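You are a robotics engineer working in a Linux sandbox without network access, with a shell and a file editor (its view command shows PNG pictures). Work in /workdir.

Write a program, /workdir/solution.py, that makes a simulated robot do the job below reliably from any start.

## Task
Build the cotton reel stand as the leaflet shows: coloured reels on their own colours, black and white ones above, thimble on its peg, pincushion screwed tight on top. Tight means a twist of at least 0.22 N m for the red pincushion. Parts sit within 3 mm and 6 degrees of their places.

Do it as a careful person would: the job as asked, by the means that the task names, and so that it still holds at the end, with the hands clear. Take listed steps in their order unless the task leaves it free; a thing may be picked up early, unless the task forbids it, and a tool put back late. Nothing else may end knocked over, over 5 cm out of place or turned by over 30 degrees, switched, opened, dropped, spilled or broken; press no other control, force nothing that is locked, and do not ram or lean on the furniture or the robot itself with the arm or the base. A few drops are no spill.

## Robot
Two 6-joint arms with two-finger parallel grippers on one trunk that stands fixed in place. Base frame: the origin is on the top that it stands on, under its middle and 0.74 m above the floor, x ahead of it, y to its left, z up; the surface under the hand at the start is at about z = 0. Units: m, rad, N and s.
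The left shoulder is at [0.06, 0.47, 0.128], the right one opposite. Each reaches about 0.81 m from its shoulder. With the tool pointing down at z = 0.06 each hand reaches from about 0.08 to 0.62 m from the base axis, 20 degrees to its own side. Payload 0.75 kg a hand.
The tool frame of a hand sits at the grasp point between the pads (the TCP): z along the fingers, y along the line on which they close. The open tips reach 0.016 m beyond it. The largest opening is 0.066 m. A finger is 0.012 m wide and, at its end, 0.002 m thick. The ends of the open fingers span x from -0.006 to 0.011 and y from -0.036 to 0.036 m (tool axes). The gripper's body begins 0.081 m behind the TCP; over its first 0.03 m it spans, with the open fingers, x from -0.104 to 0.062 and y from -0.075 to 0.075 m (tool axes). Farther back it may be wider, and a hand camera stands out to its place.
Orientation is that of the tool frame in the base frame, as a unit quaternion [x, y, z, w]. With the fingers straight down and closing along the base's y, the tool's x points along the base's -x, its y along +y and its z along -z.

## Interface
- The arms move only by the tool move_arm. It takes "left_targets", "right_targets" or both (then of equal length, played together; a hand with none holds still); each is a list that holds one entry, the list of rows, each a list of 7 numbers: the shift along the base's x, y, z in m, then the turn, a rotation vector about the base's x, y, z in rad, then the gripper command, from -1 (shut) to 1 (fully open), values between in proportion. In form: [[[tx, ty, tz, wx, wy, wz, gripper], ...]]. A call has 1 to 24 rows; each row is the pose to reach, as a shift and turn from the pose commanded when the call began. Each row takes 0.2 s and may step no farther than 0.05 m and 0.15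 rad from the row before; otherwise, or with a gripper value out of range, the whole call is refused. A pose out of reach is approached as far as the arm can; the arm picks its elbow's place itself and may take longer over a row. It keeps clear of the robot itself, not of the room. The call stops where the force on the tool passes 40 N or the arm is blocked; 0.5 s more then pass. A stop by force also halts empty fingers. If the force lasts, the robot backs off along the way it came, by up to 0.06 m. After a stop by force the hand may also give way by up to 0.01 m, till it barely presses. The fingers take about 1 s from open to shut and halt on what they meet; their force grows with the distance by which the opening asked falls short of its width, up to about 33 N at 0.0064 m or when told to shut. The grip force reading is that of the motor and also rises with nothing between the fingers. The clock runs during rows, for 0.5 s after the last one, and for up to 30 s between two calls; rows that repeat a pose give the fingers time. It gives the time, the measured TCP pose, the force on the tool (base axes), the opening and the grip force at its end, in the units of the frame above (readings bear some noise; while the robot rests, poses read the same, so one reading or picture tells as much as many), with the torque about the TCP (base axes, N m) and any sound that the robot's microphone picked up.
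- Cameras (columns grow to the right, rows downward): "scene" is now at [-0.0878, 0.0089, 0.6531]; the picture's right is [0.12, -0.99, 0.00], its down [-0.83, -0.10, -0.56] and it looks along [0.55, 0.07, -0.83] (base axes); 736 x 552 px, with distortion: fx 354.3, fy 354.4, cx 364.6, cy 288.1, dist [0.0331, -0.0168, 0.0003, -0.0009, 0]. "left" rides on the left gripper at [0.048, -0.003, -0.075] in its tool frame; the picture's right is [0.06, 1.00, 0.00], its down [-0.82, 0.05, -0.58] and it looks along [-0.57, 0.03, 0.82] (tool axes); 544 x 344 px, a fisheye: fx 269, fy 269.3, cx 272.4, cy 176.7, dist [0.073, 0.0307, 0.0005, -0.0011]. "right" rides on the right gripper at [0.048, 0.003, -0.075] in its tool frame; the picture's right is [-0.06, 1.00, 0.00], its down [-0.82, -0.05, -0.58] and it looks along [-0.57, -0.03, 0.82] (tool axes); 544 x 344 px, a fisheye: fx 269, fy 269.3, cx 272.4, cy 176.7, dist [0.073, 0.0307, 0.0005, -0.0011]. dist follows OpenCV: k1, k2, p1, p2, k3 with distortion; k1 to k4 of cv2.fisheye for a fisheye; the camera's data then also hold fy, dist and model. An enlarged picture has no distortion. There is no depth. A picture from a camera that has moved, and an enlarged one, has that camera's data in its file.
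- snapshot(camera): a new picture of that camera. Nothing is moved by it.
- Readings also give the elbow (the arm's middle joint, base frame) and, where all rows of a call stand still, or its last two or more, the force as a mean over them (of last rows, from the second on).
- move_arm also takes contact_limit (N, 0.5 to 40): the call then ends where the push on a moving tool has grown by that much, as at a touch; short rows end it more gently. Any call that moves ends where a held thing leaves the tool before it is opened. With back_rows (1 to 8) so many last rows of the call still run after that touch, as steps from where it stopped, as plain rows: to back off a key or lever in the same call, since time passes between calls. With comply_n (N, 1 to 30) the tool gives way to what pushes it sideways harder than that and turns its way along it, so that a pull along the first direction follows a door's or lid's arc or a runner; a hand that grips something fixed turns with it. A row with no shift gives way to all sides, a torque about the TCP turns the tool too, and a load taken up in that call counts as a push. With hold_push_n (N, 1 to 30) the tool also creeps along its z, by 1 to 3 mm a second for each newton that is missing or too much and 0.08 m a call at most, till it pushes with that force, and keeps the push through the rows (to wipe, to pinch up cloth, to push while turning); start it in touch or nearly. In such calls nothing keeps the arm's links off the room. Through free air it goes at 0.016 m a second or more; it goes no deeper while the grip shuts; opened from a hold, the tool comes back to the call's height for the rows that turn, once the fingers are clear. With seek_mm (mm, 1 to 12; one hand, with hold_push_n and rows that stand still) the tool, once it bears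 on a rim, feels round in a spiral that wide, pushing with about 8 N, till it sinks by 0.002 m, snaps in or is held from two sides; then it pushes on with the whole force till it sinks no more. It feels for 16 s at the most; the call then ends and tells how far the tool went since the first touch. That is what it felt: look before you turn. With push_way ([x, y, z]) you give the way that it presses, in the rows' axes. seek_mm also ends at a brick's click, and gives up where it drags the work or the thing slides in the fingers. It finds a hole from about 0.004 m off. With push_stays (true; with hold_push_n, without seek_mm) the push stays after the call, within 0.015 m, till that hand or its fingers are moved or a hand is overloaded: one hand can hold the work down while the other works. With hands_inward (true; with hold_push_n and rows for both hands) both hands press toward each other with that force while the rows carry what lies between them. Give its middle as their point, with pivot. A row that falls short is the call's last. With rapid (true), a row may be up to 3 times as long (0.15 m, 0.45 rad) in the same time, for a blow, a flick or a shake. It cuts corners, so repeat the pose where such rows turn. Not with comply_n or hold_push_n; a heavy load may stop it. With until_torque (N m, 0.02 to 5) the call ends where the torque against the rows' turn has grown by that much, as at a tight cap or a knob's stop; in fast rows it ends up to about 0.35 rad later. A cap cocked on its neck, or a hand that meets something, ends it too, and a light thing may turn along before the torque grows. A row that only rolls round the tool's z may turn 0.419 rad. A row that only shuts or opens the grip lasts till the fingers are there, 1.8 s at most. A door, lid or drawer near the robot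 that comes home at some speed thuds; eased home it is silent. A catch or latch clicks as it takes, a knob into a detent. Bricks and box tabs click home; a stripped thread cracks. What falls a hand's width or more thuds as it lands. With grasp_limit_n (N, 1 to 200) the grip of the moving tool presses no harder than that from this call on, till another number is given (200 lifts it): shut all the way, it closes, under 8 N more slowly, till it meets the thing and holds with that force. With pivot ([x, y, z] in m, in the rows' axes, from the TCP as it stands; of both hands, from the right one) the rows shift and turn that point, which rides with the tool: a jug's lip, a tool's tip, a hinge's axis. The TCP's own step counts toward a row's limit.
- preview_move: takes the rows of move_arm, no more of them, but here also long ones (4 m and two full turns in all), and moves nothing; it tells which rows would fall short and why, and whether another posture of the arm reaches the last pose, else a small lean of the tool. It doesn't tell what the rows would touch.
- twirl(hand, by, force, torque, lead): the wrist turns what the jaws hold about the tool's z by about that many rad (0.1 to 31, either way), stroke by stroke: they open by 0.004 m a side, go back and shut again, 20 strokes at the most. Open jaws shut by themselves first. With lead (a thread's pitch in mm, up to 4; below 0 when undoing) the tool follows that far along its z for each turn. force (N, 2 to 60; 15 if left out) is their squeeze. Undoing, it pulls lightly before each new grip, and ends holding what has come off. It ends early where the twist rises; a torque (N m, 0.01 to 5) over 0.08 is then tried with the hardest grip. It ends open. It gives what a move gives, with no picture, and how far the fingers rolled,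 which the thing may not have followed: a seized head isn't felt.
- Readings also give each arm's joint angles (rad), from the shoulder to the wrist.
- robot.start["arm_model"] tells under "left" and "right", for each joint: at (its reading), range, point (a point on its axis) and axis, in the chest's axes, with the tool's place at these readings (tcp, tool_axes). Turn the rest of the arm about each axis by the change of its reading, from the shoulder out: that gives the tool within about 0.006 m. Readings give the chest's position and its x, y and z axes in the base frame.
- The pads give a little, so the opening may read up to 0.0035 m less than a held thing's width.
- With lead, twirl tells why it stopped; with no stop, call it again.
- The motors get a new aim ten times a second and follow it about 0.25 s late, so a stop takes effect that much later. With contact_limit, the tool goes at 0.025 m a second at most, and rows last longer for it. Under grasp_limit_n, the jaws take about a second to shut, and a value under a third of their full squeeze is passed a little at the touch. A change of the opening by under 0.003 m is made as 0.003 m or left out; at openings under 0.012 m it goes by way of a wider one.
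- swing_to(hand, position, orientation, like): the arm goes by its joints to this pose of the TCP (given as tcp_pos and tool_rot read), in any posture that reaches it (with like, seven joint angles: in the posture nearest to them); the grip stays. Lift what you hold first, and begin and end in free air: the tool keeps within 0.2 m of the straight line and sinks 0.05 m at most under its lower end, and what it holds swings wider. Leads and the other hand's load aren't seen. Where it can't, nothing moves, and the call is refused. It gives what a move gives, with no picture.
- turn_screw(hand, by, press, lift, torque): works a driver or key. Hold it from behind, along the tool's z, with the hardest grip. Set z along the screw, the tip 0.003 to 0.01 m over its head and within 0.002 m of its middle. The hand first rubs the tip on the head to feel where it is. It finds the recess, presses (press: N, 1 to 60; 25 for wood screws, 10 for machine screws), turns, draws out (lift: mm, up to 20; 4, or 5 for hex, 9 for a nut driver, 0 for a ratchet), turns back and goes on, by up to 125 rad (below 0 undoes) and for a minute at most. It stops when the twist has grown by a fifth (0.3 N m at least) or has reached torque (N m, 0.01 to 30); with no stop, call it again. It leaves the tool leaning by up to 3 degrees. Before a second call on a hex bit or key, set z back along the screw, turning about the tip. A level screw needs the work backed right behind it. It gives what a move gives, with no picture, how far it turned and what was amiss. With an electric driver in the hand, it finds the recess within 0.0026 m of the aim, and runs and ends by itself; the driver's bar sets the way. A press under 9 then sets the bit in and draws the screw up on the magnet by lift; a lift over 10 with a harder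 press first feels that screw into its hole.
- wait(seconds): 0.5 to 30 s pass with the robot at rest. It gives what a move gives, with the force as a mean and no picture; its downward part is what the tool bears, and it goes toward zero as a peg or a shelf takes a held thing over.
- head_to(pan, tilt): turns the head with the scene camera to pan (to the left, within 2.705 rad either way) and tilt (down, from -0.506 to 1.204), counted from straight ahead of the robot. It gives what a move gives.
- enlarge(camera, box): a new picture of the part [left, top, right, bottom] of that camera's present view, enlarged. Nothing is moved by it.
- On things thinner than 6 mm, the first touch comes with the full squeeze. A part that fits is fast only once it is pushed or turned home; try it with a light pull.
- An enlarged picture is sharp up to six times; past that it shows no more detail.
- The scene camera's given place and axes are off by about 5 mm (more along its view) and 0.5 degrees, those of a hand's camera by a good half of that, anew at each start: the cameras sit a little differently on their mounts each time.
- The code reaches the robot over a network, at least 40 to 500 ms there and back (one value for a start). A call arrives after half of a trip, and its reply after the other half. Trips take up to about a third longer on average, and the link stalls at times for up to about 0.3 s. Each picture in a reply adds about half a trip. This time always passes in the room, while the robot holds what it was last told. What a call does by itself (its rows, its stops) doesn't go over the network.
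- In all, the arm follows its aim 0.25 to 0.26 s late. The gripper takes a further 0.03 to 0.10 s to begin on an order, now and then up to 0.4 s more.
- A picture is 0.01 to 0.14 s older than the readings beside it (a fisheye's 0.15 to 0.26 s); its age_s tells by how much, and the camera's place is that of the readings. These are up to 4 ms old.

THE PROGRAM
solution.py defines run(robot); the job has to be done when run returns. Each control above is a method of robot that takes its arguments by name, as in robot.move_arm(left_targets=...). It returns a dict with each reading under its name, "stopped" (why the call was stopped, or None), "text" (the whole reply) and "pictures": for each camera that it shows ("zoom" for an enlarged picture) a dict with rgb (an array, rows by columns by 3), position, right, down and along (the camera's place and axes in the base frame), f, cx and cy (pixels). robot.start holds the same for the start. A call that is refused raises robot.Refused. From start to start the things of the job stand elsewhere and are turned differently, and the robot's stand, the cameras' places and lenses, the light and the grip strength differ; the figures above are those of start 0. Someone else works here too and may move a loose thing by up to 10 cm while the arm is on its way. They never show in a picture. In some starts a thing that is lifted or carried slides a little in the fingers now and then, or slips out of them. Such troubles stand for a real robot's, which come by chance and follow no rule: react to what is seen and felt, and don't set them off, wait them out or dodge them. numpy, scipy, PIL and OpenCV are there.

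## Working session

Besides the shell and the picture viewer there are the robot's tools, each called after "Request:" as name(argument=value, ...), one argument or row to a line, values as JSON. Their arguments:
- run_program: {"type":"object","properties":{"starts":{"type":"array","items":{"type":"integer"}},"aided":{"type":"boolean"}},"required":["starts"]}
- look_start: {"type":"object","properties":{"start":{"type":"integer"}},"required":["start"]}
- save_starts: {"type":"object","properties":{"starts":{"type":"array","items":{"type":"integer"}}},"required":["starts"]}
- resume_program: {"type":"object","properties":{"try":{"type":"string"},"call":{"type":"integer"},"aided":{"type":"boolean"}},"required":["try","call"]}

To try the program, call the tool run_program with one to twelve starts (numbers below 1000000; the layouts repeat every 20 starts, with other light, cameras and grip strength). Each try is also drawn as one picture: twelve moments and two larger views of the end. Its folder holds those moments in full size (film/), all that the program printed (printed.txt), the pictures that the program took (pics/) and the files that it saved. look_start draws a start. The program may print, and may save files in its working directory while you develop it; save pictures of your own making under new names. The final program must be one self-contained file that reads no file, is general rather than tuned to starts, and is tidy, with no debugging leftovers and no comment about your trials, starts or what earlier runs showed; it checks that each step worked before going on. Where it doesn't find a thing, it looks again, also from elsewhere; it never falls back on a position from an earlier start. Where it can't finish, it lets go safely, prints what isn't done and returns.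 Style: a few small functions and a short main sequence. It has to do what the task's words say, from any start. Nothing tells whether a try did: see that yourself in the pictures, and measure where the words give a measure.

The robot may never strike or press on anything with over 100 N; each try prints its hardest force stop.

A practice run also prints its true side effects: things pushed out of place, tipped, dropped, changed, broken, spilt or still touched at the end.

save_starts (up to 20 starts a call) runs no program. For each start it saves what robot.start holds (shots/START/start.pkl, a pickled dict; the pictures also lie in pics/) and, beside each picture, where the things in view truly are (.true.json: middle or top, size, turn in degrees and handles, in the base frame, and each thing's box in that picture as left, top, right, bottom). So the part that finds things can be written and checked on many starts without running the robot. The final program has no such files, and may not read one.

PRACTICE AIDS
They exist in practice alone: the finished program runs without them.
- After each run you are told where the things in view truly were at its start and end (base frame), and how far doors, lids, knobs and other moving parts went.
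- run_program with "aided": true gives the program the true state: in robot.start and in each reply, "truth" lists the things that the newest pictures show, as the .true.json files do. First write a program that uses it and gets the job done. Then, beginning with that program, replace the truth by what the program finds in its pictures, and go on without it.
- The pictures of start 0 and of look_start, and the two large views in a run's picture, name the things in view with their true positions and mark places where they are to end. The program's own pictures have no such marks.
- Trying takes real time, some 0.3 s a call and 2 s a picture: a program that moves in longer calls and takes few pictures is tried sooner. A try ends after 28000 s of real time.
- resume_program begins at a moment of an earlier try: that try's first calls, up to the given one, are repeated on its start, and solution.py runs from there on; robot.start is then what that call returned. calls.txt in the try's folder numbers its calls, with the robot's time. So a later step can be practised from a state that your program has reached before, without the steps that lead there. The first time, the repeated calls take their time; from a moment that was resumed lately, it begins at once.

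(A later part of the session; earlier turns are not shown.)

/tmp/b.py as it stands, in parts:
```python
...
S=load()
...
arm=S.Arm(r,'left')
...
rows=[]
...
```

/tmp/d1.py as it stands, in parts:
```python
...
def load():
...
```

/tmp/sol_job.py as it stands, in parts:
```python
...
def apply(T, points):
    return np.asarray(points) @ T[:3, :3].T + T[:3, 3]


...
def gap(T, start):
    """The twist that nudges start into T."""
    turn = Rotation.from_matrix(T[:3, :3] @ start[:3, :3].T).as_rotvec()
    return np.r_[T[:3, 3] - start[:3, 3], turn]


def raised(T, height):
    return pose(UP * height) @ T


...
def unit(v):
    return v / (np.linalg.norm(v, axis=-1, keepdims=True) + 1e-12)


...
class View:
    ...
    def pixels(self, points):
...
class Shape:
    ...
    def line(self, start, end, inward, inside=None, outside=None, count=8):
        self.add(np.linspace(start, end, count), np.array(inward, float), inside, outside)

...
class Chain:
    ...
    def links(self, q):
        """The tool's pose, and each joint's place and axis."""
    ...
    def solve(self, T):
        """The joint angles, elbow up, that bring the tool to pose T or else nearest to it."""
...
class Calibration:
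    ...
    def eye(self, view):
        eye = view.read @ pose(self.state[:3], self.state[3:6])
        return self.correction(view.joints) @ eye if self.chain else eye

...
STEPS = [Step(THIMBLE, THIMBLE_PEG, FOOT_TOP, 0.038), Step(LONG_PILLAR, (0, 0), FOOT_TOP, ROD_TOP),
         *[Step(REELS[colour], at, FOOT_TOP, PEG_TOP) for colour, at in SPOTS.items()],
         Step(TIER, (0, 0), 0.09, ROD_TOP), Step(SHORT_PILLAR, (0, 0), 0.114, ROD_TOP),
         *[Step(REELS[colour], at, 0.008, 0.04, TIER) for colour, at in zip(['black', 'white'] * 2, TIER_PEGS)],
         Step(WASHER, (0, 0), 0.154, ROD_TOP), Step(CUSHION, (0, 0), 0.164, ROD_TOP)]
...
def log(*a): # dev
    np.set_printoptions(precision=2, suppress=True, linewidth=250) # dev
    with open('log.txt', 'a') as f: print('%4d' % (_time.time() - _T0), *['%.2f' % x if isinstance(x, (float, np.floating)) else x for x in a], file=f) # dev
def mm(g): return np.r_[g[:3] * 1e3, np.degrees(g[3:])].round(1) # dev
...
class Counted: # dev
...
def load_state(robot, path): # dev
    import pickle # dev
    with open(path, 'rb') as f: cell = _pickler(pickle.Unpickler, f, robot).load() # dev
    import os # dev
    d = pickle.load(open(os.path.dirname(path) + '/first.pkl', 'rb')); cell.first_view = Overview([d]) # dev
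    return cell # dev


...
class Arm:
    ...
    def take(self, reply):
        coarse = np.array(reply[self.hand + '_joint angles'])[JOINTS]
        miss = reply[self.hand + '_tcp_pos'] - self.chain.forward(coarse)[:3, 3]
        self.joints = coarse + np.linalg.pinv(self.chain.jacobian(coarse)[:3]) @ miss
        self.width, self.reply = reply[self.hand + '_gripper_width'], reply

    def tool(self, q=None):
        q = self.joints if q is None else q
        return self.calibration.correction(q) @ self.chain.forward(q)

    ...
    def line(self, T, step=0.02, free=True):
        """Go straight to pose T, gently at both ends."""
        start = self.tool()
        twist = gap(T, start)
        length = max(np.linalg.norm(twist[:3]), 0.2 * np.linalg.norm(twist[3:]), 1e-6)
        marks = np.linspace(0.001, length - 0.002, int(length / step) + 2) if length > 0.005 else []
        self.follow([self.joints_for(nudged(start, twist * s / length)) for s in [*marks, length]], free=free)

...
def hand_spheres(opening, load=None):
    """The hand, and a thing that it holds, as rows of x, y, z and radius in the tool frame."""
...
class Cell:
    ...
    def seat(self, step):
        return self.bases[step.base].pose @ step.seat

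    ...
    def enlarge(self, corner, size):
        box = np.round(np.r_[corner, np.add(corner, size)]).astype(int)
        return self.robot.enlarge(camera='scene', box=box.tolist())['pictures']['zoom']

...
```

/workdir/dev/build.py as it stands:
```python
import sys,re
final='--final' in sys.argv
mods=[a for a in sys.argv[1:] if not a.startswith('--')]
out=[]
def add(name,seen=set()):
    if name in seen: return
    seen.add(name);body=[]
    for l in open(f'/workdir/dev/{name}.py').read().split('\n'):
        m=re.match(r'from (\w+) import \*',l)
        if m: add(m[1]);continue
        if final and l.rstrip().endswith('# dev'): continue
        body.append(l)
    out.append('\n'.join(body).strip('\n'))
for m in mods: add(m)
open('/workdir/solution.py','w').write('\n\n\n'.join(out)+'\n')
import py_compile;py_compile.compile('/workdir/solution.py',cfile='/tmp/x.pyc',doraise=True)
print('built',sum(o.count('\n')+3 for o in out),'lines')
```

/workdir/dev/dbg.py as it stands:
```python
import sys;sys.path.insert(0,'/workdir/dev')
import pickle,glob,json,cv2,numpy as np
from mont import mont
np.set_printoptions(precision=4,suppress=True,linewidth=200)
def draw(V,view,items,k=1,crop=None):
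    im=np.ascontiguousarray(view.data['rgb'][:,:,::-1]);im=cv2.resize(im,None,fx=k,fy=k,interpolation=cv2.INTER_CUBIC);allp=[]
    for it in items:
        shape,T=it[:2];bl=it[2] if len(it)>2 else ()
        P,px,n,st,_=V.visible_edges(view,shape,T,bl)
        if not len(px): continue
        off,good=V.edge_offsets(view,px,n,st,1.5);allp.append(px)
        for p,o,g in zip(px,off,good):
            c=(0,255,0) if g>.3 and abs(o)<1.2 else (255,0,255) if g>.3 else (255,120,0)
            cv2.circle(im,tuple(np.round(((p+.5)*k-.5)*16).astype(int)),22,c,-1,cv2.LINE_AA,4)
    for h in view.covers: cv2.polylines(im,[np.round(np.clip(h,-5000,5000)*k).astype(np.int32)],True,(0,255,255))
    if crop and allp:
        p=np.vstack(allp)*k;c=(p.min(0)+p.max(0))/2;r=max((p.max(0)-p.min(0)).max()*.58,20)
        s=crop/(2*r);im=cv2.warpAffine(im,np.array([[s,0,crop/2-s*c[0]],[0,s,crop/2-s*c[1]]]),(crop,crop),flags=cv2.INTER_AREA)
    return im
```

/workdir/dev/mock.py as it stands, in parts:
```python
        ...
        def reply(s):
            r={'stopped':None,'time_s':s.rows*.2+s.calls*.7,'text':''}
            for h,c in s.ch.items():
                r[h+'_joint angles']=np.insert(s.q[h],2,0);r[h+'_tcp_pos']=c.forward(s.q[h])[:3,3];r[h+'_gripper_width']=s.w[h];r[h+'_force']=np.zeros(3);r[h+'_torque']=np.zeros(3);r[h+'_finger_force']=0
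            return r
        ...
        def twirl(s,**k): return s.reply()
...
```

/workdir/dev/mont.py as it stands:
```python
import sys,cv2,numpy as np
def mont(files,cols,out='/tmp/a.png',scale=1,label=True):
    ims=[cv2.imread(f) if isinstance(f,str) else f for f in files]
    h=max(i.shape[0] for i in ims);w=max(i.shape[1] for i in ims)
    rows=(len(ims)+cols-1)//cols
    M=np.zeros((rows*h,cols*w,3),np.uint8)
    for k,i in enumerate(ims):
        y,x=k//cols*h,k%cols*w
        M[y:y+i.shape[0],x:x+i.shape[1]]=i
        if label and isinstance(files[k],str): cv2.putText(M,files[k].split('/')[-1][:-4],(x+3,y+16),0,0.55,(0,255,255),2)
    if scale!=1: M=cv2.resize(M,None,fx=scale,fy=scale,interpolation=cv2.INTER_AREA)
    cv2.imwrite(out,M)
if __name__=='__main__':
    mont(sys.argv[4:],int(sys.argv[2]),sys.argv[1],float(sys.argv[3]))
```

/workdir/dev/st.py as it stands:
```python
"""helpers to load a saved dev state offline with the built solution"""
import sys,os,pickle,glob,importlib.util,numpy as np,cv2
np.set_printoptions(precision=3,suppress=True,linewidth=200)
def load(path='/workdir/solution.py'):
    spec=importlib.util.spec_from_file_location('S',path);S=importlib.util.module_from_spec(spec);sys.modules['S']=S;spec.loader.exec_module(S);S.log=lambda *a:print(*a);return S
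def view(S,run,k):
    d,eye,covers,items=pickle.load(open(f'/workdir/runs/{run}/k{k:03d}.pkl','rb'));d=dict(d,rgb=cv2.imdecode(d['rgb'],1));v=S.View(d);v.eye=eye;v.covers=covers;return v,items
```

```bash
cd /workdir; cat > /tmp/c.py <<'E'
exec(open('/tmp/b.py').read().split('sph=S.hand')[0])
from scipy.optimize import least_squares
B=[];AZ=[]
for x in rows[:445]:
    o=x[0]
    if x[2] and 'body' in x[2]:
        k=x[1][0]-1
        if k<1: continue
        T=o[5][k].copy(); way=S.unit(o[5][0][:3,3]-o[5][5][:3,3]); T[:3,3]+=way*x[3]
        B.append(T);AZ.append(o[3])
B=np.array(B); sh=arm.chain.shoulder; AZ=np.array(AZ)
def dist(P,p):
    c=sh
    return np.linalg.norm(np.maximum(np.stack([abs(P[...,0]-c[0])-p[0],abs(P[...,1]-c[1])-p[1],P[...,2]-p[2]],-1),0),axis=-1)
def res(p,n):
    sp=p[3:].reshape(n,4)
    pts=np.r_[sp[:,:3],sp[:,:3]*[1,-1,1]];rad=np.r_[sp[:,3],sp[:,3]]
    P=np.einsum('bij,nj->bni',B[:,:3,:3],pts)+B[:,None,:3,3]
    return (dist(P,p)-rad).min(axis=1)
rng=np.random.default_rng(0)
for n in (2,3,4,5,6):
    best=None
    for t in range(16):
        p0=np.r_[0.1,0.1,0.08,np.c_[rng.normal(0,.03,n),abs(rng.normal(0,.03,n)),np.linspace(-0.18,0.02,n+2)[1:-1]+rng.normal(0,.03,n),np.full(n,.04)].ravel()]
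        f=least_squares(res,p0,args=(n,),loss='soft_l1',f_scale=.003)
        if best is None or f.cost<best.cost: best=f
    r=res(best.x,n); print(n,best.x[:3],'\n',best.x[3:].reshape(n,4),np.percentile(r,[0,2,10,50,90,98,100])*1e3)
sph=S.hand_spheres(0.043)
P=np.einsum('bij,nj->bni',B[:,:3,:3],sph[:,:3])+B[:,None,:3,3]
for p in (best.x[:3],[.1,.1,.1],[.1,.1,.08]):
    r=(dist(P,p)-sph[:,3]).min(axis=1); print(p,np.percentile(r,[0,2,10,50,90,98,100])*1e3)
E
python3 /tmp/c.py | cut -c1-150 | head -70
```

```text
Counter({"the arm would meet the robot's body": 279, 'ok': 179, 'joint 6 at its end (1 is at the shoulder)': 61, 'joint 5 at its end (1 is at the shou
2 [0.157 0.14  0.21 ] 
 [[-0.045  0.039 -0.162  0.   ]
 [ 0.018  0.052 -0.017 -0.   ]] [-0. -0. -0.  0.  0.  0.  0.]
3 [0.151 0.169 0.177] 
 [[ 0.017  0.076 -0.116 -0.058]
 [-0.1    0.021 -0.088  0.   ]
 [ 0.022  0.062 -0.01   0.   ]] [-0. -0. -0. -0. -0. -0. -0.]
4 [0.178 0.189 0.19 ] 
 [[ 0.029 -0.001 -0.239 -0.002]
 [ 0.049 -0.002 -0.409  0.105]
 [-0.134 -0.006 -0.1    0.   ]
 [ 0.006 -0.019 -0.006 -0.   ]] [-0. -0. -0.  0.  0.  0.  0.]
5 [0.159 0.152 0.179] 
 [[-0.078  0.018 -0.15   0.   ]
 [ 0.007  0.039 -0.079  0.   ]
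 [ 0.045  0.06  -0.107 -0.039]
 [ 0.024  0.089  0.086  0.   ]
 [-0.029 -0.008 -0.062 -0.   ]] [-0. -0. -0. -0.  0.  0.  0.]
6 [0.127 0.124 0.138] 
 [[-0.01   0.    -0.133  0.001]
 [-0.088 -0.008 -0.133 -0.   ]
 [-0.046  0.054 -0.073  0.   ]
 [ 0.057  0.065 -0.089  0.   ]
 [ 0.019  0.07  -0.002 -0.   ]
 [-0.015  0.038  0.03  -0.   ]] [-0. -0. -0. -0.  0.  0.  0.]
[0.127 0.124 0.138] [-42.    -35.728 -26.    -19.047  -5.58   -2.01    3.194]
[0.1, 0.1, 0.1] [-24.    -20.    -13.155  -2.01   17.763  33.119  41.94 ]
[0.1, 0.1, 0.08] [-17.694 -13.215  -6.98    6.513  24.74   53.119  61.112]
```

```bash
cd /workdir; python3 - <<'E'
s=open('/tmp/c.py').read()
s=s.replace("    return np.linalg.norm(np.maximum(np.stack([abs(P[...,0]-c[0])-p[0],abs(P[...,1]-c[1])-p[1],P[...,2]-p[2]],-1),0),axis=-1)","    d=np.stack([abs(P[...,0]-c[0])-p[0],abs(P[...,1]-c[1])-p[1],P[...,2]-p[2]],-1)\n    return np.linalg.norm(np.maximum(d,0),axis=-1)+np.minimum(d.max(axis=-1),0)")
s=s.replace("(2,3,4,5,6)","(2,3,4,5)")
open('/tmp/c.py','w').write(s)
E
python3 /tmp/c.py | cut -c1-150 | head -70
```

```text
Counter({"the arm would meet the robot's body": 279, 'ok': 179, 'joint 6 at its end (1 is at the shoulder)': 61, 'joint 5 at its end (1 is at the shou
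2 [0.005 0.003 0.041] 
 [[-0.171 -0.04  -0.13   0.061]
 [-0.001  0.03  -0.058  0.154]] [-25.095 -20.4   -11.618  -0.002  12.036  17.985  30.34 ]
3 [0.009 0.007 0.039] 
 [[-0.172  0.04  -0.126  0.056]
 [-0.003  0.035 -0.082  0.149]
 [ 0.002  0.037 -0.032  0.132]] [-24.657 -19.548 -10.468   0.086   9.383  21.146  27.485]
4 [0.014 0.011 0.041] 
 [[-0.     0.053 -0.089  0.129]
 [-0.103 -0.    -0.139  0.117]
 [ 0.115  0.021 -0.086  0.054]
 [ 0.001  0.036 -0.036  0.129]] [-24.202 -18.781 -10.026   0.248  10.418  18.035  28.281]
5 [0.012 0.011 0.044] 
 [[-0.159  0.034 -0.132  0.063]
 [ 0.006  0.089 -0.084  0.095]
 [-0.003  0.034 -0.082  0.143]
 [-0.002  0.038 -0.044  0.131]
 [ 0.022 -0.037  0.009  0.092]] [-26.789 -20.478 -10.937   0.301   7.619  19.201  28.058]
[0.012 0.011 0.044] [ 68.478  69.839  82.304 104.049 119.274 123.92  132.963]
[0.1, 0.1, 0.1] [-29.31  -24.133 -16.445  -2.701  17.763  33.119  41.94 ]
[0.1, 0.1, 0.08] [-21.466 -13.669  -7.911   6.513  24.74   53.119  61.112]
```

```bash
cd /workdir; cat >> /tmp/c.py <<'E'
E
cat > /tmp/d.py <<'E'
exec(open('/tmp/c.py').read().split('def dist')[0])
sph=S.hand_spheres(0.043)
P=np.einsum('bij,nj->bni',B[:,:3,:3],sph[:,:3])+B[:,None,:3,3]
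W=np.einsum('bij,j->bi',B[:,:3,:3],[0,0,-.06])+B[:,:3,3]
im=np.full((900,1800,3),255,np.uint8)
for w,az in zip(W,AZ):
    d=w-sh; r=np.hypot(*d[:2])
    c=cv2.applyColorMap(np.uint8([[-az*2.5]]),cv2.COLORMAP_JET)[0,0].tolist()
    cv2.circle(im,(int(r*3000),int(850-w[2]*3000)),5,c,-1)
    c=cv2.applyColorMap(np.uint8([[np.clip((w[2]-.04)*1500,0,255)]]),cv2.COLORMAP_JET)[0,0].tolist()
    cv2.circle(im,(int(1000+d[0]*3000),int(50-d[1]*3000)),5,c,-1)
for k in range(0,30,5):
    cv2.line(im,(k*30,0),(k*30,900),(200,200,200));cv2.line(im,(0,850-k*30),(900,850-k*30),(200,200,200))
    cv2.circle(im,(1000,50),k*30,(200,200,200))
cv2.imwrite('/tmp/m.png',cv2.resize(im,None,fx=.7,fy=.7))
E
python3 /tmp/d.py | cut -c1-100
```

```text
Counter({"the arm would meet the robot's body": 279, 'ok': 179, 'joint 6 at its end (1 is at the sho
```

View /tmp/m.png

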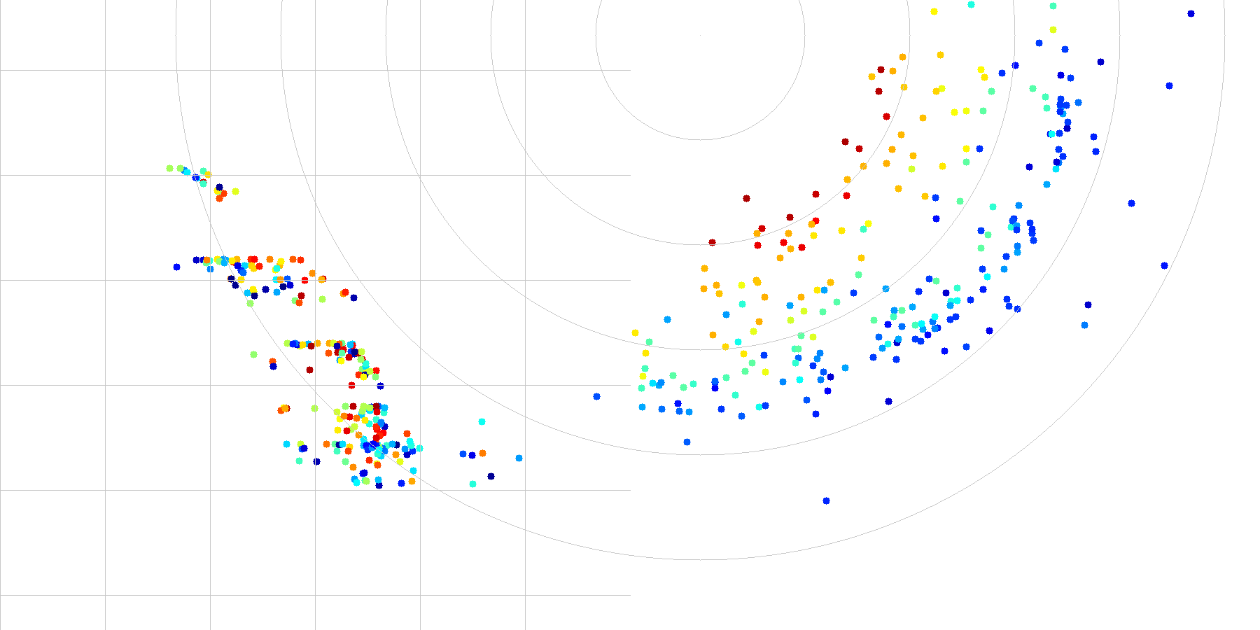

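```bash
cd /workdir; cat > /tmp/d.py <<'E'
exec(open('/tmp/c.py').read().split('def dist')[0])
from scipy.optimize import least_squares
Q=np.array([arm.chain.solve(T) for T in B])
W=np.array([arm.chain.links(q)[1][4] for q in Q]); EL=np.array([arm.chain.links(q)[1][2] for q in Q])
rng=np.random.default_rng(1)
def res(p,n):
    sp=p[1:].reshape(n,4)
    P=np.einsum('bij,nj->bni',B[:,:3,:3],sp[:,:3])+B[:,None,:3,3]
    return (np.linalg.norm(P-[sh[0],sh[1],p[0]],axis=-1)-sp[:,3]).min(axis=1)
for n in (4,6,8):
    best=None
    for t in range(25):
        p0=np.r_[0.04,np.c_[rng.normal(0,.04,n),rng.normal(0,.04,n),rng.uniform(-.2,0,n),np.full(n,.14)].ravel()]
        f=least_squares(res,p0,args=(n,),loss='soft_l1',f_scale=.003)
        if best is None or f.cost<best.cost: best=f
    r=res(best.x,n); print(n,best.x[:1],'\n',best.x[1:].reshape(n,4),np.percentile(r,[0,2,10,50,90,98,100])*1e3)
im=np.full((500,1500,3),255,np.uint8)
for k,(v,lo,hi) in enumerate(((AZ,-100,0),(B[:,2,3],0,.2),(Q[:,2],2.3,3))):
    for a,b in zip(v,r): cv2.circle(im,(int(k*500+10+(a-lo)/(hi-lo)*480),int(250-b*8000)),3,(0,0,200),-1)
cv2.imwrite('/tmp/m.png',im)
E
python3 /tmp/d.py | cut -c1-100
```

```text
Counter({"the arm would meet the robot's body": 279, 'ok': 179, 'joint 6 at its end (1 is at the sho
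4 [0.038] 
 [[-0.003 -0.04  -0.073  0.156]
 [-0.001  0.034 -0.054  0.155]
 [-0.131  0.008 -0.147  0.112]
 [ 0.024 -0.034  0.02   0.102]] [-26.306 -17.593 -10.76   -0.18   10.857  16.946  30.706]
6 [0.037] 
 [[-0.     0.035 -0.042  0.148]
 [ 0.001  0.064 -0.092  0.136]
 [ 0.02   0.015 -0.14   0.141]
 [ 0.023 -0.033  0.02   0.102]
 [-0.127  0.008 -0.141  0.113]
 [-0.003 -0.04  -0.073  0.156]] [-25.878 -18.027 -10.112  -0.096   8.708  17.135  30.577]
8 [0.036] 
 [[-0.006  0.027 -0.087  0.114]
 [-0.038  0.031 -0.193  0.122]
 [ 0.003  0.039 -0.085  0.156]
 [-0.003 -0.04  -0.073  0.157]
 [-0.001  0.036 -0.039  0.147]
 [ 0.01  -0.032 -0.135  0.115]
 [-0.127  0.008 -0.14   0.113]
 [ 0.024 -0.033  0.021  0.101]] [-25.989 -18.667 -10.462  -0.228   8.871  17.017  30.36 ]
```

View /tmp/m.png

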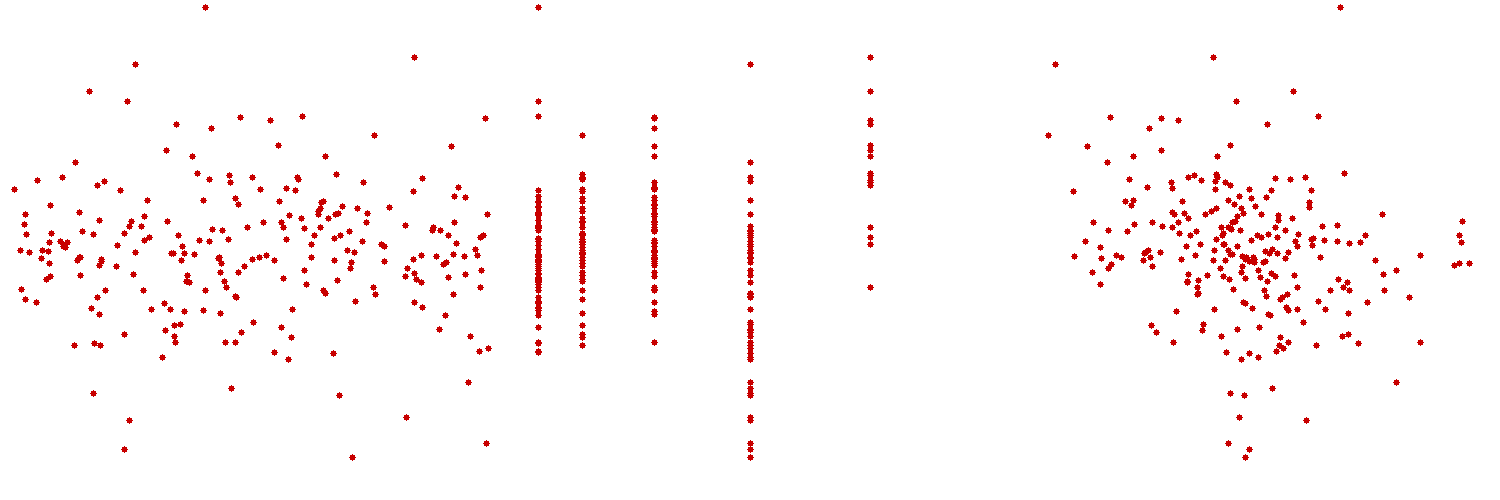

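```bash
cd /workdir; cat > /tmp/d.py <<'E'
exec(open('/tmp/c.py').read().split('def dist')[0])
from scipy.optimize import minimize
def pts(p): return np.array([[0,p[1],p[2],p[3]],[0,-p[1],p[2],p[3]],[p[4],0,p[5],p[6]],[0.005,0,0,p[7]]])
def res(p):
    sp=pts(p);P=np.einsum('bij,nj->bni',B[:,:3,:3],sp[:,:3])+B[:,None,:3,3]
    return (np.linalg.norm(P-[sh[0],sh[1],p[0]],axis=-1)-sp[:,3]).min(axis=1)
def cost(p):
    r=res(p); return np.mean(np.where(r>0,60*r,-r))
p=np.array([.036,.036,-.06,.17,-.13,-.145,.13,.12])
for i in range(6): p=minimize(cost,p,method='Nelder-Mead',options=dict(maxiter=4000,initial_simplex=np.r_[[p],p+np.eye(8)*.015])).x
print(p[0],pts(p),np.percentile(res(p),[0,2,10,50,90,98,100])*1e3)
E
python3 /tmp/d.py | tail -4 | cut -c1-150; cd runs; for s in 0 10 12 14 15 19; do grep -B3 "not seen in the hand" 013_start$s/log.txt | head -9 | cut -c1-150; echo; done; ls 013_start*/*lost* | awk -F/ '{ if (c[$1]++<2) print }' | tr '\n' ' '
```

```text
0.04123613896672015 [[ 0.     0.018 -0.065  0.182]
 [ 0.    -0.018 -0.065  0.182]
 [-0.132  0.    -0.166  0.13 ]
 [ 0.005  0.     0.     0.145]] [-42.988 -38.112 -31.908 -14.674  -3.515   0.      4.942]
 759   down [ 0.7 -0.2  4.9 -0.4 -0.4 -0.1] [ 0.1 -1.   6. ]
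 767   load 0.19 0.18 [-1.2 -0.  -1.1  0.   0.4 -0. ] w 29.40
 767    k080
 767 TROUBLE the black reel is not seen in the hand call 447

 608   down [ 1.9  0.1  4.2 -0.5 -0.6 -0.1] [ 2.5 -6.4  3.6]
 616   load 0.09 0.15 [-0.6  0.1 -0.5  0.1  0.2 -0.1] w 29.40
 616    k072
 616 TROUBLE the black reel is not seen in the hand call 374

 438  watch 0.58 [-0.   0.1  0.  -0.   0.   0.1] k050
 441   load 0.07 0.18 [ 6.6 -0.1  6.1 -0.3 -3.9  0.1] w 29.30
 441    k051
 441 TROUBLE the pink reel is not seen in the hand call 252
--
 461 survey 10 of 10 k052
 473   load 0.06 0.19 [ 7.1 -0.   2.4 -0.1 -6.8  0. ] w 29.30
 473    k053
 473 TROUBLE the pink reel is not seen in the hand call 268

 836  watch 0.54 [ 0.  0.  0. -0. -0.  0.] k082
 838   load 0.14 0.20 [-0.8  0.1 -0.7  0.   0.1 -0. ] w 29.30
 838    k083
 838 TROUBLE the white reel is not seen in the hand call 411
--
 858 survey 2 of 2 k084
 867   load 0.19 0.24 [ 0.  -0.5 -0.3  0.1 -0.1 -0. ] w 29.30
 867    k085
 867 TROUBLE the white reel is not seen in the hand call 428

 679  watch 0.56 [ 0.  -0.2  0.  -0.   0.  -0.1] k074
 686   load 0.16 0.16 [-0.2 -0.5 -0.5  0.   0.5 -0. ] w 29.10
 686    k075
 686 TROUBLE the black reel is not seen in the hand call 367
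--
 708 survey 3 of 3 k076
 716   load 0.17 0.17 [ 0.2 -0.4 -0.4  0.2  0.5 -0.1] w 29.10
 716    k077
 716 TROUBLE the black reel is not seen in the hand call 385

 615   down [ 1.2  0.5  1.2 -0.  -0.2  0.1] [ 2.8 -3.7  4. ]
 617   load 0.18 0.18 [-0.5 -0.2 -0.1 -0.2 -0.   0.1] w 30.00
 617    k071
 617 TROUBLE the black reel is not seen in the hand call 355
--
 684   down [ 1.1  0.1  1.4  0.1 -0.1  0.1] [ 0.9 -0.2  5.2]
 685   load 0.18 0.18 [-0.2 -0.1  0.1 -0.1  0.   0. ] w 29.60
 685    k077
 685 TROUBLE the black reel is not seen in the hand call 399

013_start0/k080_lost_black_reel.jpg 013_start10/k072_lost_black_reel.jpg 013_start12/k051_lost_pink_reel.jpg 013_start12/k053_lost_pink_reel.jpg 013_start14/k083_lost_white_reel.jpg 013_start14/k085_lost_white_reel.jpg 013_start15/k075_lost_black_reel.jpg 013_start15/k077_lost_black_reel.jpg 013_start19/k071_lost_black_reel.jpg 013_start19/k077_lost_black_reel.jpg 
```

```bash
cd /workdir/runs; python3 ../dev/mont.py /tmp/m.png 2 0.8 013_start0/k080_lost_black_reel.jpg 013_start10/k072_lost_black_reel.jpg 013_start12/k051_lost_pink_reel.jpg 013_start14/k083_lost_white_reel.jpg 013_start15/k075_lost_black_reel.jpg 013_start19/k071_lost_black_reel.jpg
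```

```text
(no output)
```

View /tmp/m.png

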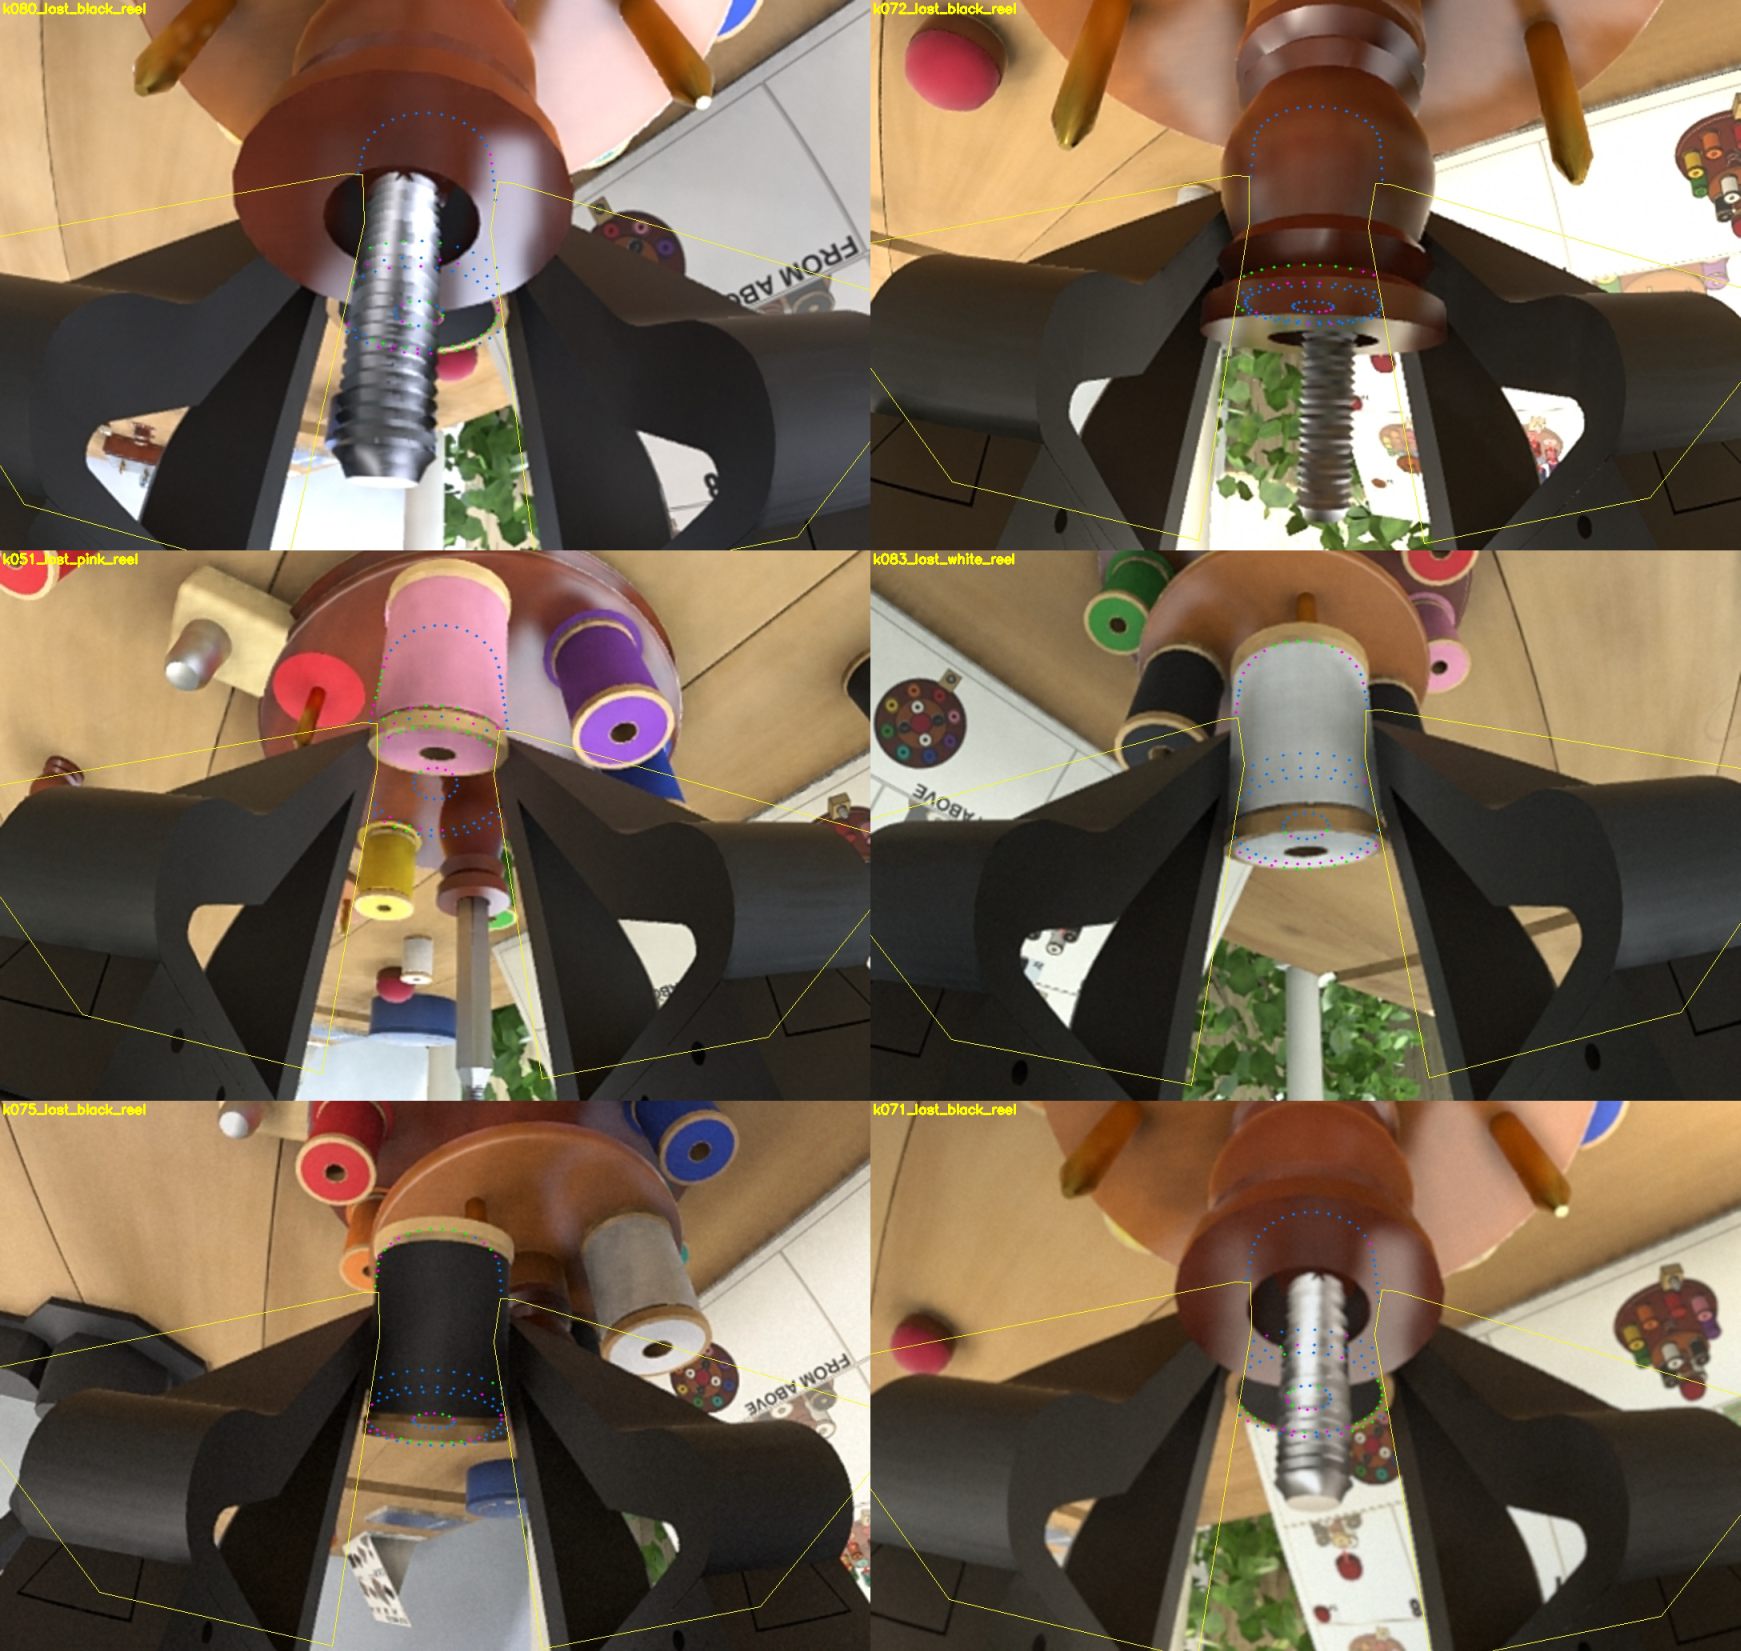

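```bash
cd /workdir; cat > /tmp/e.py <<'E'
import re,glob,collections,numpy as np
D=collections.defaultdict(list)
for f in sorted(glob.glob('/workdir/runs/013*/log.txt')):
    kind=None
    for l in open(f):
        m=re.search(r' pick (.*) (left|right) (-?\d+)',l)
        if m: kind=m[1];p=m[3]
        m=re.search(r'load ([\d.]+) ([\d.]+) \[(.*)\]',l)
        if m:
            g=np.array(m[3].split(),float); a,b=float(m[1]),float(m[2])
            D[kind].append(max(a,b))
            if abs(g[:3]).max()>2.5 or abs(g[3:]).max()>3: print(f[18:25],kind,p,a,b,g)
for k,v in D.items(): print(k,len(v),np.percentile(v,[0,10,25,50,90]).round(2))
E
python3 /tmp/e.py | cut -c1-150
```

```text
start0/ white reel 20 0.29 0.6 [ 2.3 -0.1  6.2 -0.6  4.1  0.3]
start0/ white reel 20 0.07 0.54 [ 8.8 -0.8 13.6  1.3  5.1 -0.6]
start10 thimble 20 0.18 0.26 [-0.1  0.2 -2.2  0.1 -3.9 -0. ]
start10 pink reel 20 0.45 0.61 [-1.2  1.2  4.3  0.1 -0.  -0. ]
start10 black reel 36 0.38 0.64 [-0.2  0.2  5.5 -0.  -5.8  0. ]
start11 pink reel 20 0.65 0.65 [-0.7 -0.1  0.2  0.5 -3.7 -0.1]
start11 red reel 20 0.74 0.74 [-1.4 -0.6  0.4  0.3 -4.2 -0.1]
start11 black reel 20 0.63 0.63 [ 1.  -0.2 -2.7 -0.5  2.7  0.2]
start12 yellow reel 20 0.14 0.76 [ 3.7 -0.2 15.7  0.3 -0.9 -0.1]
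start12 yellow reel 20 0.75 0.74 [-2.   0.4  0.5 -0.4 -3.8  0.1]
start12 teal reel 20 0.75 0.75 [-1.4 -0.5 -1.  -0.  -3.8  0. ]
start12 blue reel 20 0.75 0.76 [-0.6 -0.4  0.7  0.2 -3.1 -0.1]
start12 pink reel 20 0.07 0.18 [ 6.6 -0.1  6.1 -0.3 -3.9  0.1]
start12 pink reel 20 0.06 0.19 [ 7.1 -0.   2.4 -0.1 -6.8  0. ]
start12 pink reel 20 0.06 0.21 [ 6.2 -0.3  5.3 -0.2 -7.9  0.1]
start13 washer 28 0.51 0.61 [-2.   1.   4.1 -0.1 -0.4  0.1]
start14 yellow reel 20 0.41 0.68 [-1.1  1.1  0.8  0.2 -4.4 -0.1]
start15 red reel 20 0.73 0.74 [-0.8  0.1  0.3 -0.  -3.5  0. ]
start16 teal reel 20 0.75 0.76 [-0.3  0.7  0.1 -0.2 -3.5  0.1]
start17 green reel 44 0.65 0.67 [-1.4 -0.1  0.5 -0.3 -3.6  0.2]
start17 tier 10 0.15 0.4 [ 1.1 -0.2  6.6 -0.   0.8 -0.2]
start17 tier 10 0.29 0.38 [ 1.7  0.1 -1.6 -0.5  5.  -0.8]
start19 blue reel 20 0.73 0.73 [-2.6 -0.8 -0.6 -0.  -0.1  0. ]
start19 tier 20 0.33 0.55 [ 2.1  0.2 -1.9 -0.3  8.7  0.7]
start3/ teal reel 20 0.11 0.71 [ 3.6  0.3  5.2 -0.3 -5.5  0.1]
thimble 25 [0.24 0.29 0.44 0.55 0.7 ]
long pillar 26 [0.44 0.48 0.51 0.66 0.73]
yellow reel 24 [0.56 0.58 0.63 0.68 0.73]
green reel 26 [0.5  0.6  0.67 0.69 0.76]
teal reel 24 [0.71 0.71 0.74 0.75 0.77]
blue reel 22 [0.67 0.71 0.72 0.74 0.76]
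purple reel 20 [0.51 0.66 0.71 0.72 0.75]
pink reel 21 [0.18 0.21 0.59 0.61 0.65]
red reel 18 [0.67 0.7  0.7  0.73 0.77]
orange reel 18 [0.61 0.67 0.7  0.72 0.76]
tier 23 [0.36 0.4  0.43 0.47 0.61]
short pillar 18 [0.49 0.49 0.53 0.62 0.68]
black reel 54 [0.15 0.18 0.57 0.62 0.69]
white reel 41 [0.2  0.38 0.58 0.63 0.67]
washer 13 [0.37 0.4  0.41 0.48 0.59]
pincushion 7 [0.34 0.36 0.37 0.39 0.48]
```

```bash
cd /workdir; for s in 0 10 11 13 16 17; do echo "## $s"; tail -9 runs/013_start$s/log.txt | cut -c1-130; done; python3 - <<'E'
import json,glob,numpy as np
for s in range(20):
    t=json.load(open(glob.glob(f'/workdir/shots/{s}/pics/*scene.true.json')[0]))
    t=t if isinstance(t,list) else t.get('things',t)
    f=[x for x in t if 'foot' in x['name']][0]
    yaw=np.radians(f['turn'] if 'turn' in f else f.get('turned',0)); m=np.array(f['middle'][:2])+0.0195*np.array([-np.sin(yaw),np.cos(yaw)])
    print(s,m.round(3),round(np.degrees(yaw)),'r',round(min(np.hypot(*(m-[.06,y])) for y in(.47,-.47)),3),end=' | ')
E
```

```text
## 0
1131   check 0.48 [ 2.4  1.7  0.7 -0.   0.   0. ] open 66.00 k106
1137 pick pincushion left 16 0.42 [-1.2  1.6 -0.4 -0.  -0.   0. ] k107
1139   at [ 1.1  0.4 -0.2 -0.  -0.1  0.1]
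1140   width 46.90 22.60
1147  watch 0.50 [-0.1 -0.  -0.   0.  -0.  -0. ] k108
1149   load 0.36 0.37 [ 0.5 -0.6  1.  -0.1  0.4  0. ] w 46.90
1149   stand 0.42 [-1.5 -1.1 -0.5 -0.  -0.1 -0.1] k109
1154   over [ 1.  -0.8  4.4 -0.2 -0.1 -0.3]
1154 == step 18 call 640
## 10
 933 == step 17 call 524
 936 pick pincushion right 0 0.46 [-0.2 -0.   0.3  0.  -0.   0. ] k097
 938   at [-0.1  0.4  1.1  0.3 -0.   0. ]
 940   width 46.00 23.00
 949  watch 0.54 [-0.  0. -0.  0.  0.  0.] k098
 951   load 0.39 0.39 [-0.9  0.4 -0.3  0.1  0.5 -0. ] w 46.00
 952   stand 0.54 [-0.5 -0.6 -0.1  0.1 -0.   0.4] k099
 955   over [-0.1 -0.2  3.6 -0.2  0.1  0.3]
 955 == step 18 call 537
## 11
 816 == step 17 call 432
 821 pick pincushion right 0 0.46 [-0.5 -0.2  0.3  0.  -0.   0. ] k089
 824   at [-1.  -0.7 -0.   0.2  0.3 -0. ]
 825   width 46.70 22.40
 835  watch 0.52 [-0.  -0.1 -0.   0.   0.   0. ] k090
 836   load 0.37 0.37 [-0.7 -0.1 -0.2 -0.1  0.6  0.1] w 46.70
 837   stand 0.54 [-0.5 -0.  -0.2  0.1 -0.   0.1] k091
 841   over [-0.5 -0.4  3.3  0.   0.1  0.1]
 841 == step 18 call 447
## 13
 789 == step 17 call 463
 795 pick pincushion right 0 0.44 [ 0.9  1.  -0.  -0.   0.  -0. ] k090
 797   at [-0.1 -0.3 -0.1  0.   0.2 -0.1]
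 799   width 45.70 25.80
 809  watch 0.50 [ 0. -0. -0.  0. -0. -0.] k091
 810   load 0.33 0.34 [ 0.1  0.2 -0.5  0.1 -0.7 -0. ] w 45.70
 811   stand 0.54 [-0.6  0.6 -0.6 -0.   0.   0.3] k092
 813   over [-0.2  0.6  4.2  0.1 -0.1  0.2]
 813 == step 18 call 478
## 16
 907 == step 17 call 468
 911 pick pincushion right 4 0.46 [-0.4 -1.6 -0.3  0.  -0.  -0. ] k091
 913   at [ 0.1  0.2  0.1  0.  -0.2  0.4]
 914   width 47.00 23.90
 923  watch 0.55 [-0.1  0.1 -0.  -0.   0.   0. ] k092
 925   load 0.46 0.47 [ 0.1 -0.6  1.2 -0.2  0.  -0. ] w 47.00
 925   stand 0.48 [ 0.3 -0.9  0.3  0.  -0.  -0.1] k093
 949   over [ 0.6 -0.2 -1.7 -0.5  0.6  0.2]
 949 == step 18 call 484
## 17
1034 == step 17 call 466
1040 pick pincushion right 16 0.48 [ 2.8  1.6 -0.3 -0.  -0.  -0. ] k102
1042   at [-1.1  0.2 -0.7  0.   0.2  0.1]
1043   width 47.00 24.70
1054  watch 0.55 [-0.1  0.  -0.  -0.  -0.   0. ] k103
1055   load 0.44 0.44 [ 0.1 -0.   0.3  0.   0.8 -0. ] w 47.00
1056   stand 0.37 [-0.7  0.6 -0.  -0.  -0.  -0.3] k104
1060   over [-0.6 -0.2  2.5 -0.   0.1  0.1]
1060 == step 18 call 481Traceback (most recent call last):
  File "<stdin>", line 6, in <module>
KeyError: 'middle'
```

```bash
cd /workdir; cat dev/mk_layouts2.py; python3 dev/mk_layouts2.py | head; python3 - <<'E'
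import pickle,numpy as np
L=pickle.load(open('/workdir/dev/layouts.pkl','rb'))
for s in range(20):
    T=dict(L[s])['foot']; m=T[:2,3]
    near=min((np.hypot(*(X[:2,3]-[.06,y])),k) for k,X in L[s][2:] for y in (.47,-.47))
    print(s,m.round(3),round(np.degrees(np.arctan2(T[1,0],T[0,0]))),'r',round(min(np.hypot(*(m-[.06,y])) for y in(.47,-.47)),3),len(L[s]),'%.3f %s'%near)
E
head -c 700 shots/0/pics/*scene.true.json
```

```text
from dbg import *
from survey import *
out=pickle.load(open('/workdir/dev/layouts.pkl','rb'))
names={'round tier':'tier','silver thimble':'thimble','long turned pillar':'long pillar'}
rng=np.random.default_rng(0)
for n in range(10,20):
    ks=sorted(glob.glob(f'/workdir/runs/*_start{n}/k001.pkl'))
    if ks:
        items=pickle.load(open(ks[-1],'rb'))[3]
        if len(items)>=20:
            out[n]=[(k,T) for k,T,_ in [items[0],items[-1],*items[1:-1]]];print(n,'real');continue
    tr=json.load(open(f'/workdir/shots/{n}/pics/000_scene.true.json'))['things']
    f=tr[0];y=np.radians(f['yaw']);F=pose(np.r_[np.array(f['centre'][:2])+.0195*np.array([-np.sin(y),np.cos(y)]),0],[0,0,y])
    L=[('foot',F),('leaflet',pose([max(F[0,3]+.17,.5),F[1,3],0]))]+[(names.get(t['name'],t['name'].replace('cotton ','')),pose([*t['centre'][:2],0],[0,0,np.radians(t['yaw'])])) for t in tr[1:]]
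    for k in ('short pillar','washer','pincushion'):
        while True:
            p=rng.uniform([.1,-.3],[.46,.3])
            if min(np.linalg.norm(T[:2,3]-p)-{'foot':.12,'tier':.04}.get(a,0) for a,T in L)>.06: break
        L.append((k,pose([*p,0])))
    out[n]=L
pickle.dump(out,open('/workdir/dev/layouts.pkl','wb'))
10 real
11 real
12 real
13 real
14 real
15 real
16 real
17 real
18 real
19 real
0 [0.41  0.029] -102 r 0.563 20 0.197 pink reel
1 [ 0.33 -0.04] -87 r 0.508 20 0.204 tier
2 [0.344 0.024] 7 r 0.528 20 0.228 green reel
3 [0.326 0.   ] -90 r 0.54 20 0.151 black reel
4 [ 0.388 -0.047] -90 r 0.535 20 0.224 tier
5 [0.376 0.05 ] -90 r 0.525 20 0.198 black reel
6 [ 0.352 -0.021] -82 r 0.536 20 0.146 yellow reel
7 [0.292 0.049] -92 r 0.481 20 0.146 blue reel
8 [ 0.326 -0.082] -91 r 0.47 20 0.161 white reel
9 [ 0.333 -0.092] -91 r 0.466 20 0.198 tier
10 [ 0.326 -0.093] -90 r 0.462 20 0.198 tier
11 [ 0.314 -0.101] -98 r 0.447 20 0.191 orange reel
12 [ 0.38  -0.043] -90 r 0.533 20 0.220 orange reel
13 [ 0.203 -0.12 ] 94 r 0.378 20 0.199 short pillar
14 [ 0.328 -0.107] -90 r 0.451 20 0.279 yellow reel
15 [ 0.329 -0.128] -84 r 0.435 20 0.193 tier
16 [ 0.358 -0.048] -87 r 0.517 20 0.236 tier
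17 [ 0.322 -0.038] -99 r 0.505 20 0.226 blue reel
18 [ 0.35  -0.064] 91 r 0.499 20 0.218 thimble
19 [0.273 0.065] -88 r 0.457 20 0.196 pink reel
{"time_s": 0.0, "things": [{"name": "reel stand foot", "centre": [0.391, 0.033, 0.087], "size": [0.196, 0.235, 0.174], "yaw": -102.0, "tilt": 0, "foot_top_z": [0.0, 0.174], "box": [343, 210, 431, 316]}, {"name": "red cotton reel", "centre": [0.508, 0.268, 0.021], "size": [0.032, 0.03, 0.042], "yaw": 13.0, "tilt": 0, "foot_top_z": [0.0, 0.042], "box": [286, 209, 301, 230]}, {"name": "orange cotton reel", "centre": [0.145, -0.08, 0.021], "size": [0.032, 0.03, 0.042], "yaw": -51.0, "tilt": 0, "foot_top_z": [0.0, 0.042], "box": [424, 367, 444, 392]}, {"name": "yellow cotton reel", "centre": [0.291, 0.26, 0.021], "size": [0.032, 0.03, 0.042], "yaw": -156.0, "tilt": 0, "foot_top_z": [0.0, 0.042], 
```

```bash
cd /workdir
cat > dev/x_screw.py <<'E'
from job import *


def shot(cell, name):
    size = cell.scene.size / 6
    middle = cell.scene.pixels(apply(cell.stand.pose, [0, 0, 0.13]))
    p = cell.enlarge(np.clip(middle - size / 2, 0, cell.scene.size - size), size)
    cv2.imwrite(name + '.jpg', np.asarray(p['rgb'])[:, :, ::-1])


def run(robot):
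    robot = Counted(robot)
    cell = load_state(robot, '/workdir/runs/013_start11/state18.pkl')
    arm = [a for a in cell.arms if a.load][0]
    h = arm.hand
    part = arm.tool() @ arm.load.pose
    log('seat', mm(gap(part, cell.seat(STEPS[-1]))), arm.joints)
    shot(cell, 's0')
    goal = arm.tool()
    for d in (0.003, 0.006, 0.009):
        arm.line(raised(goal, -d), 0.005, free=False)
        log('down', d * 1e3, mm(gap(arm.tool(), goal)), np.array(arm.reply[h + '_force']))
    shot(cell, 's1')
    for i in range(5):
        r = robot.twirl(hand=h, by=12.0, force=15, lead=1.25, torque=0.3)
        arm.take(r)
        log('twirl', i, mm(gap(arm.tool(), goal)), arm.joints, np.array(r[h + '_force']), np.array(r[h + '_torque']), r['time_s'])
        log([l for l in r['text'].split('\n') if not l.startswith(('left_', 'right_', 'chest', 'head', 'time'))])
        shot(cell, 's%d' % (i + 2))
E
python3 dev/build.py x_screw
```

```text
built 1439 lines
```

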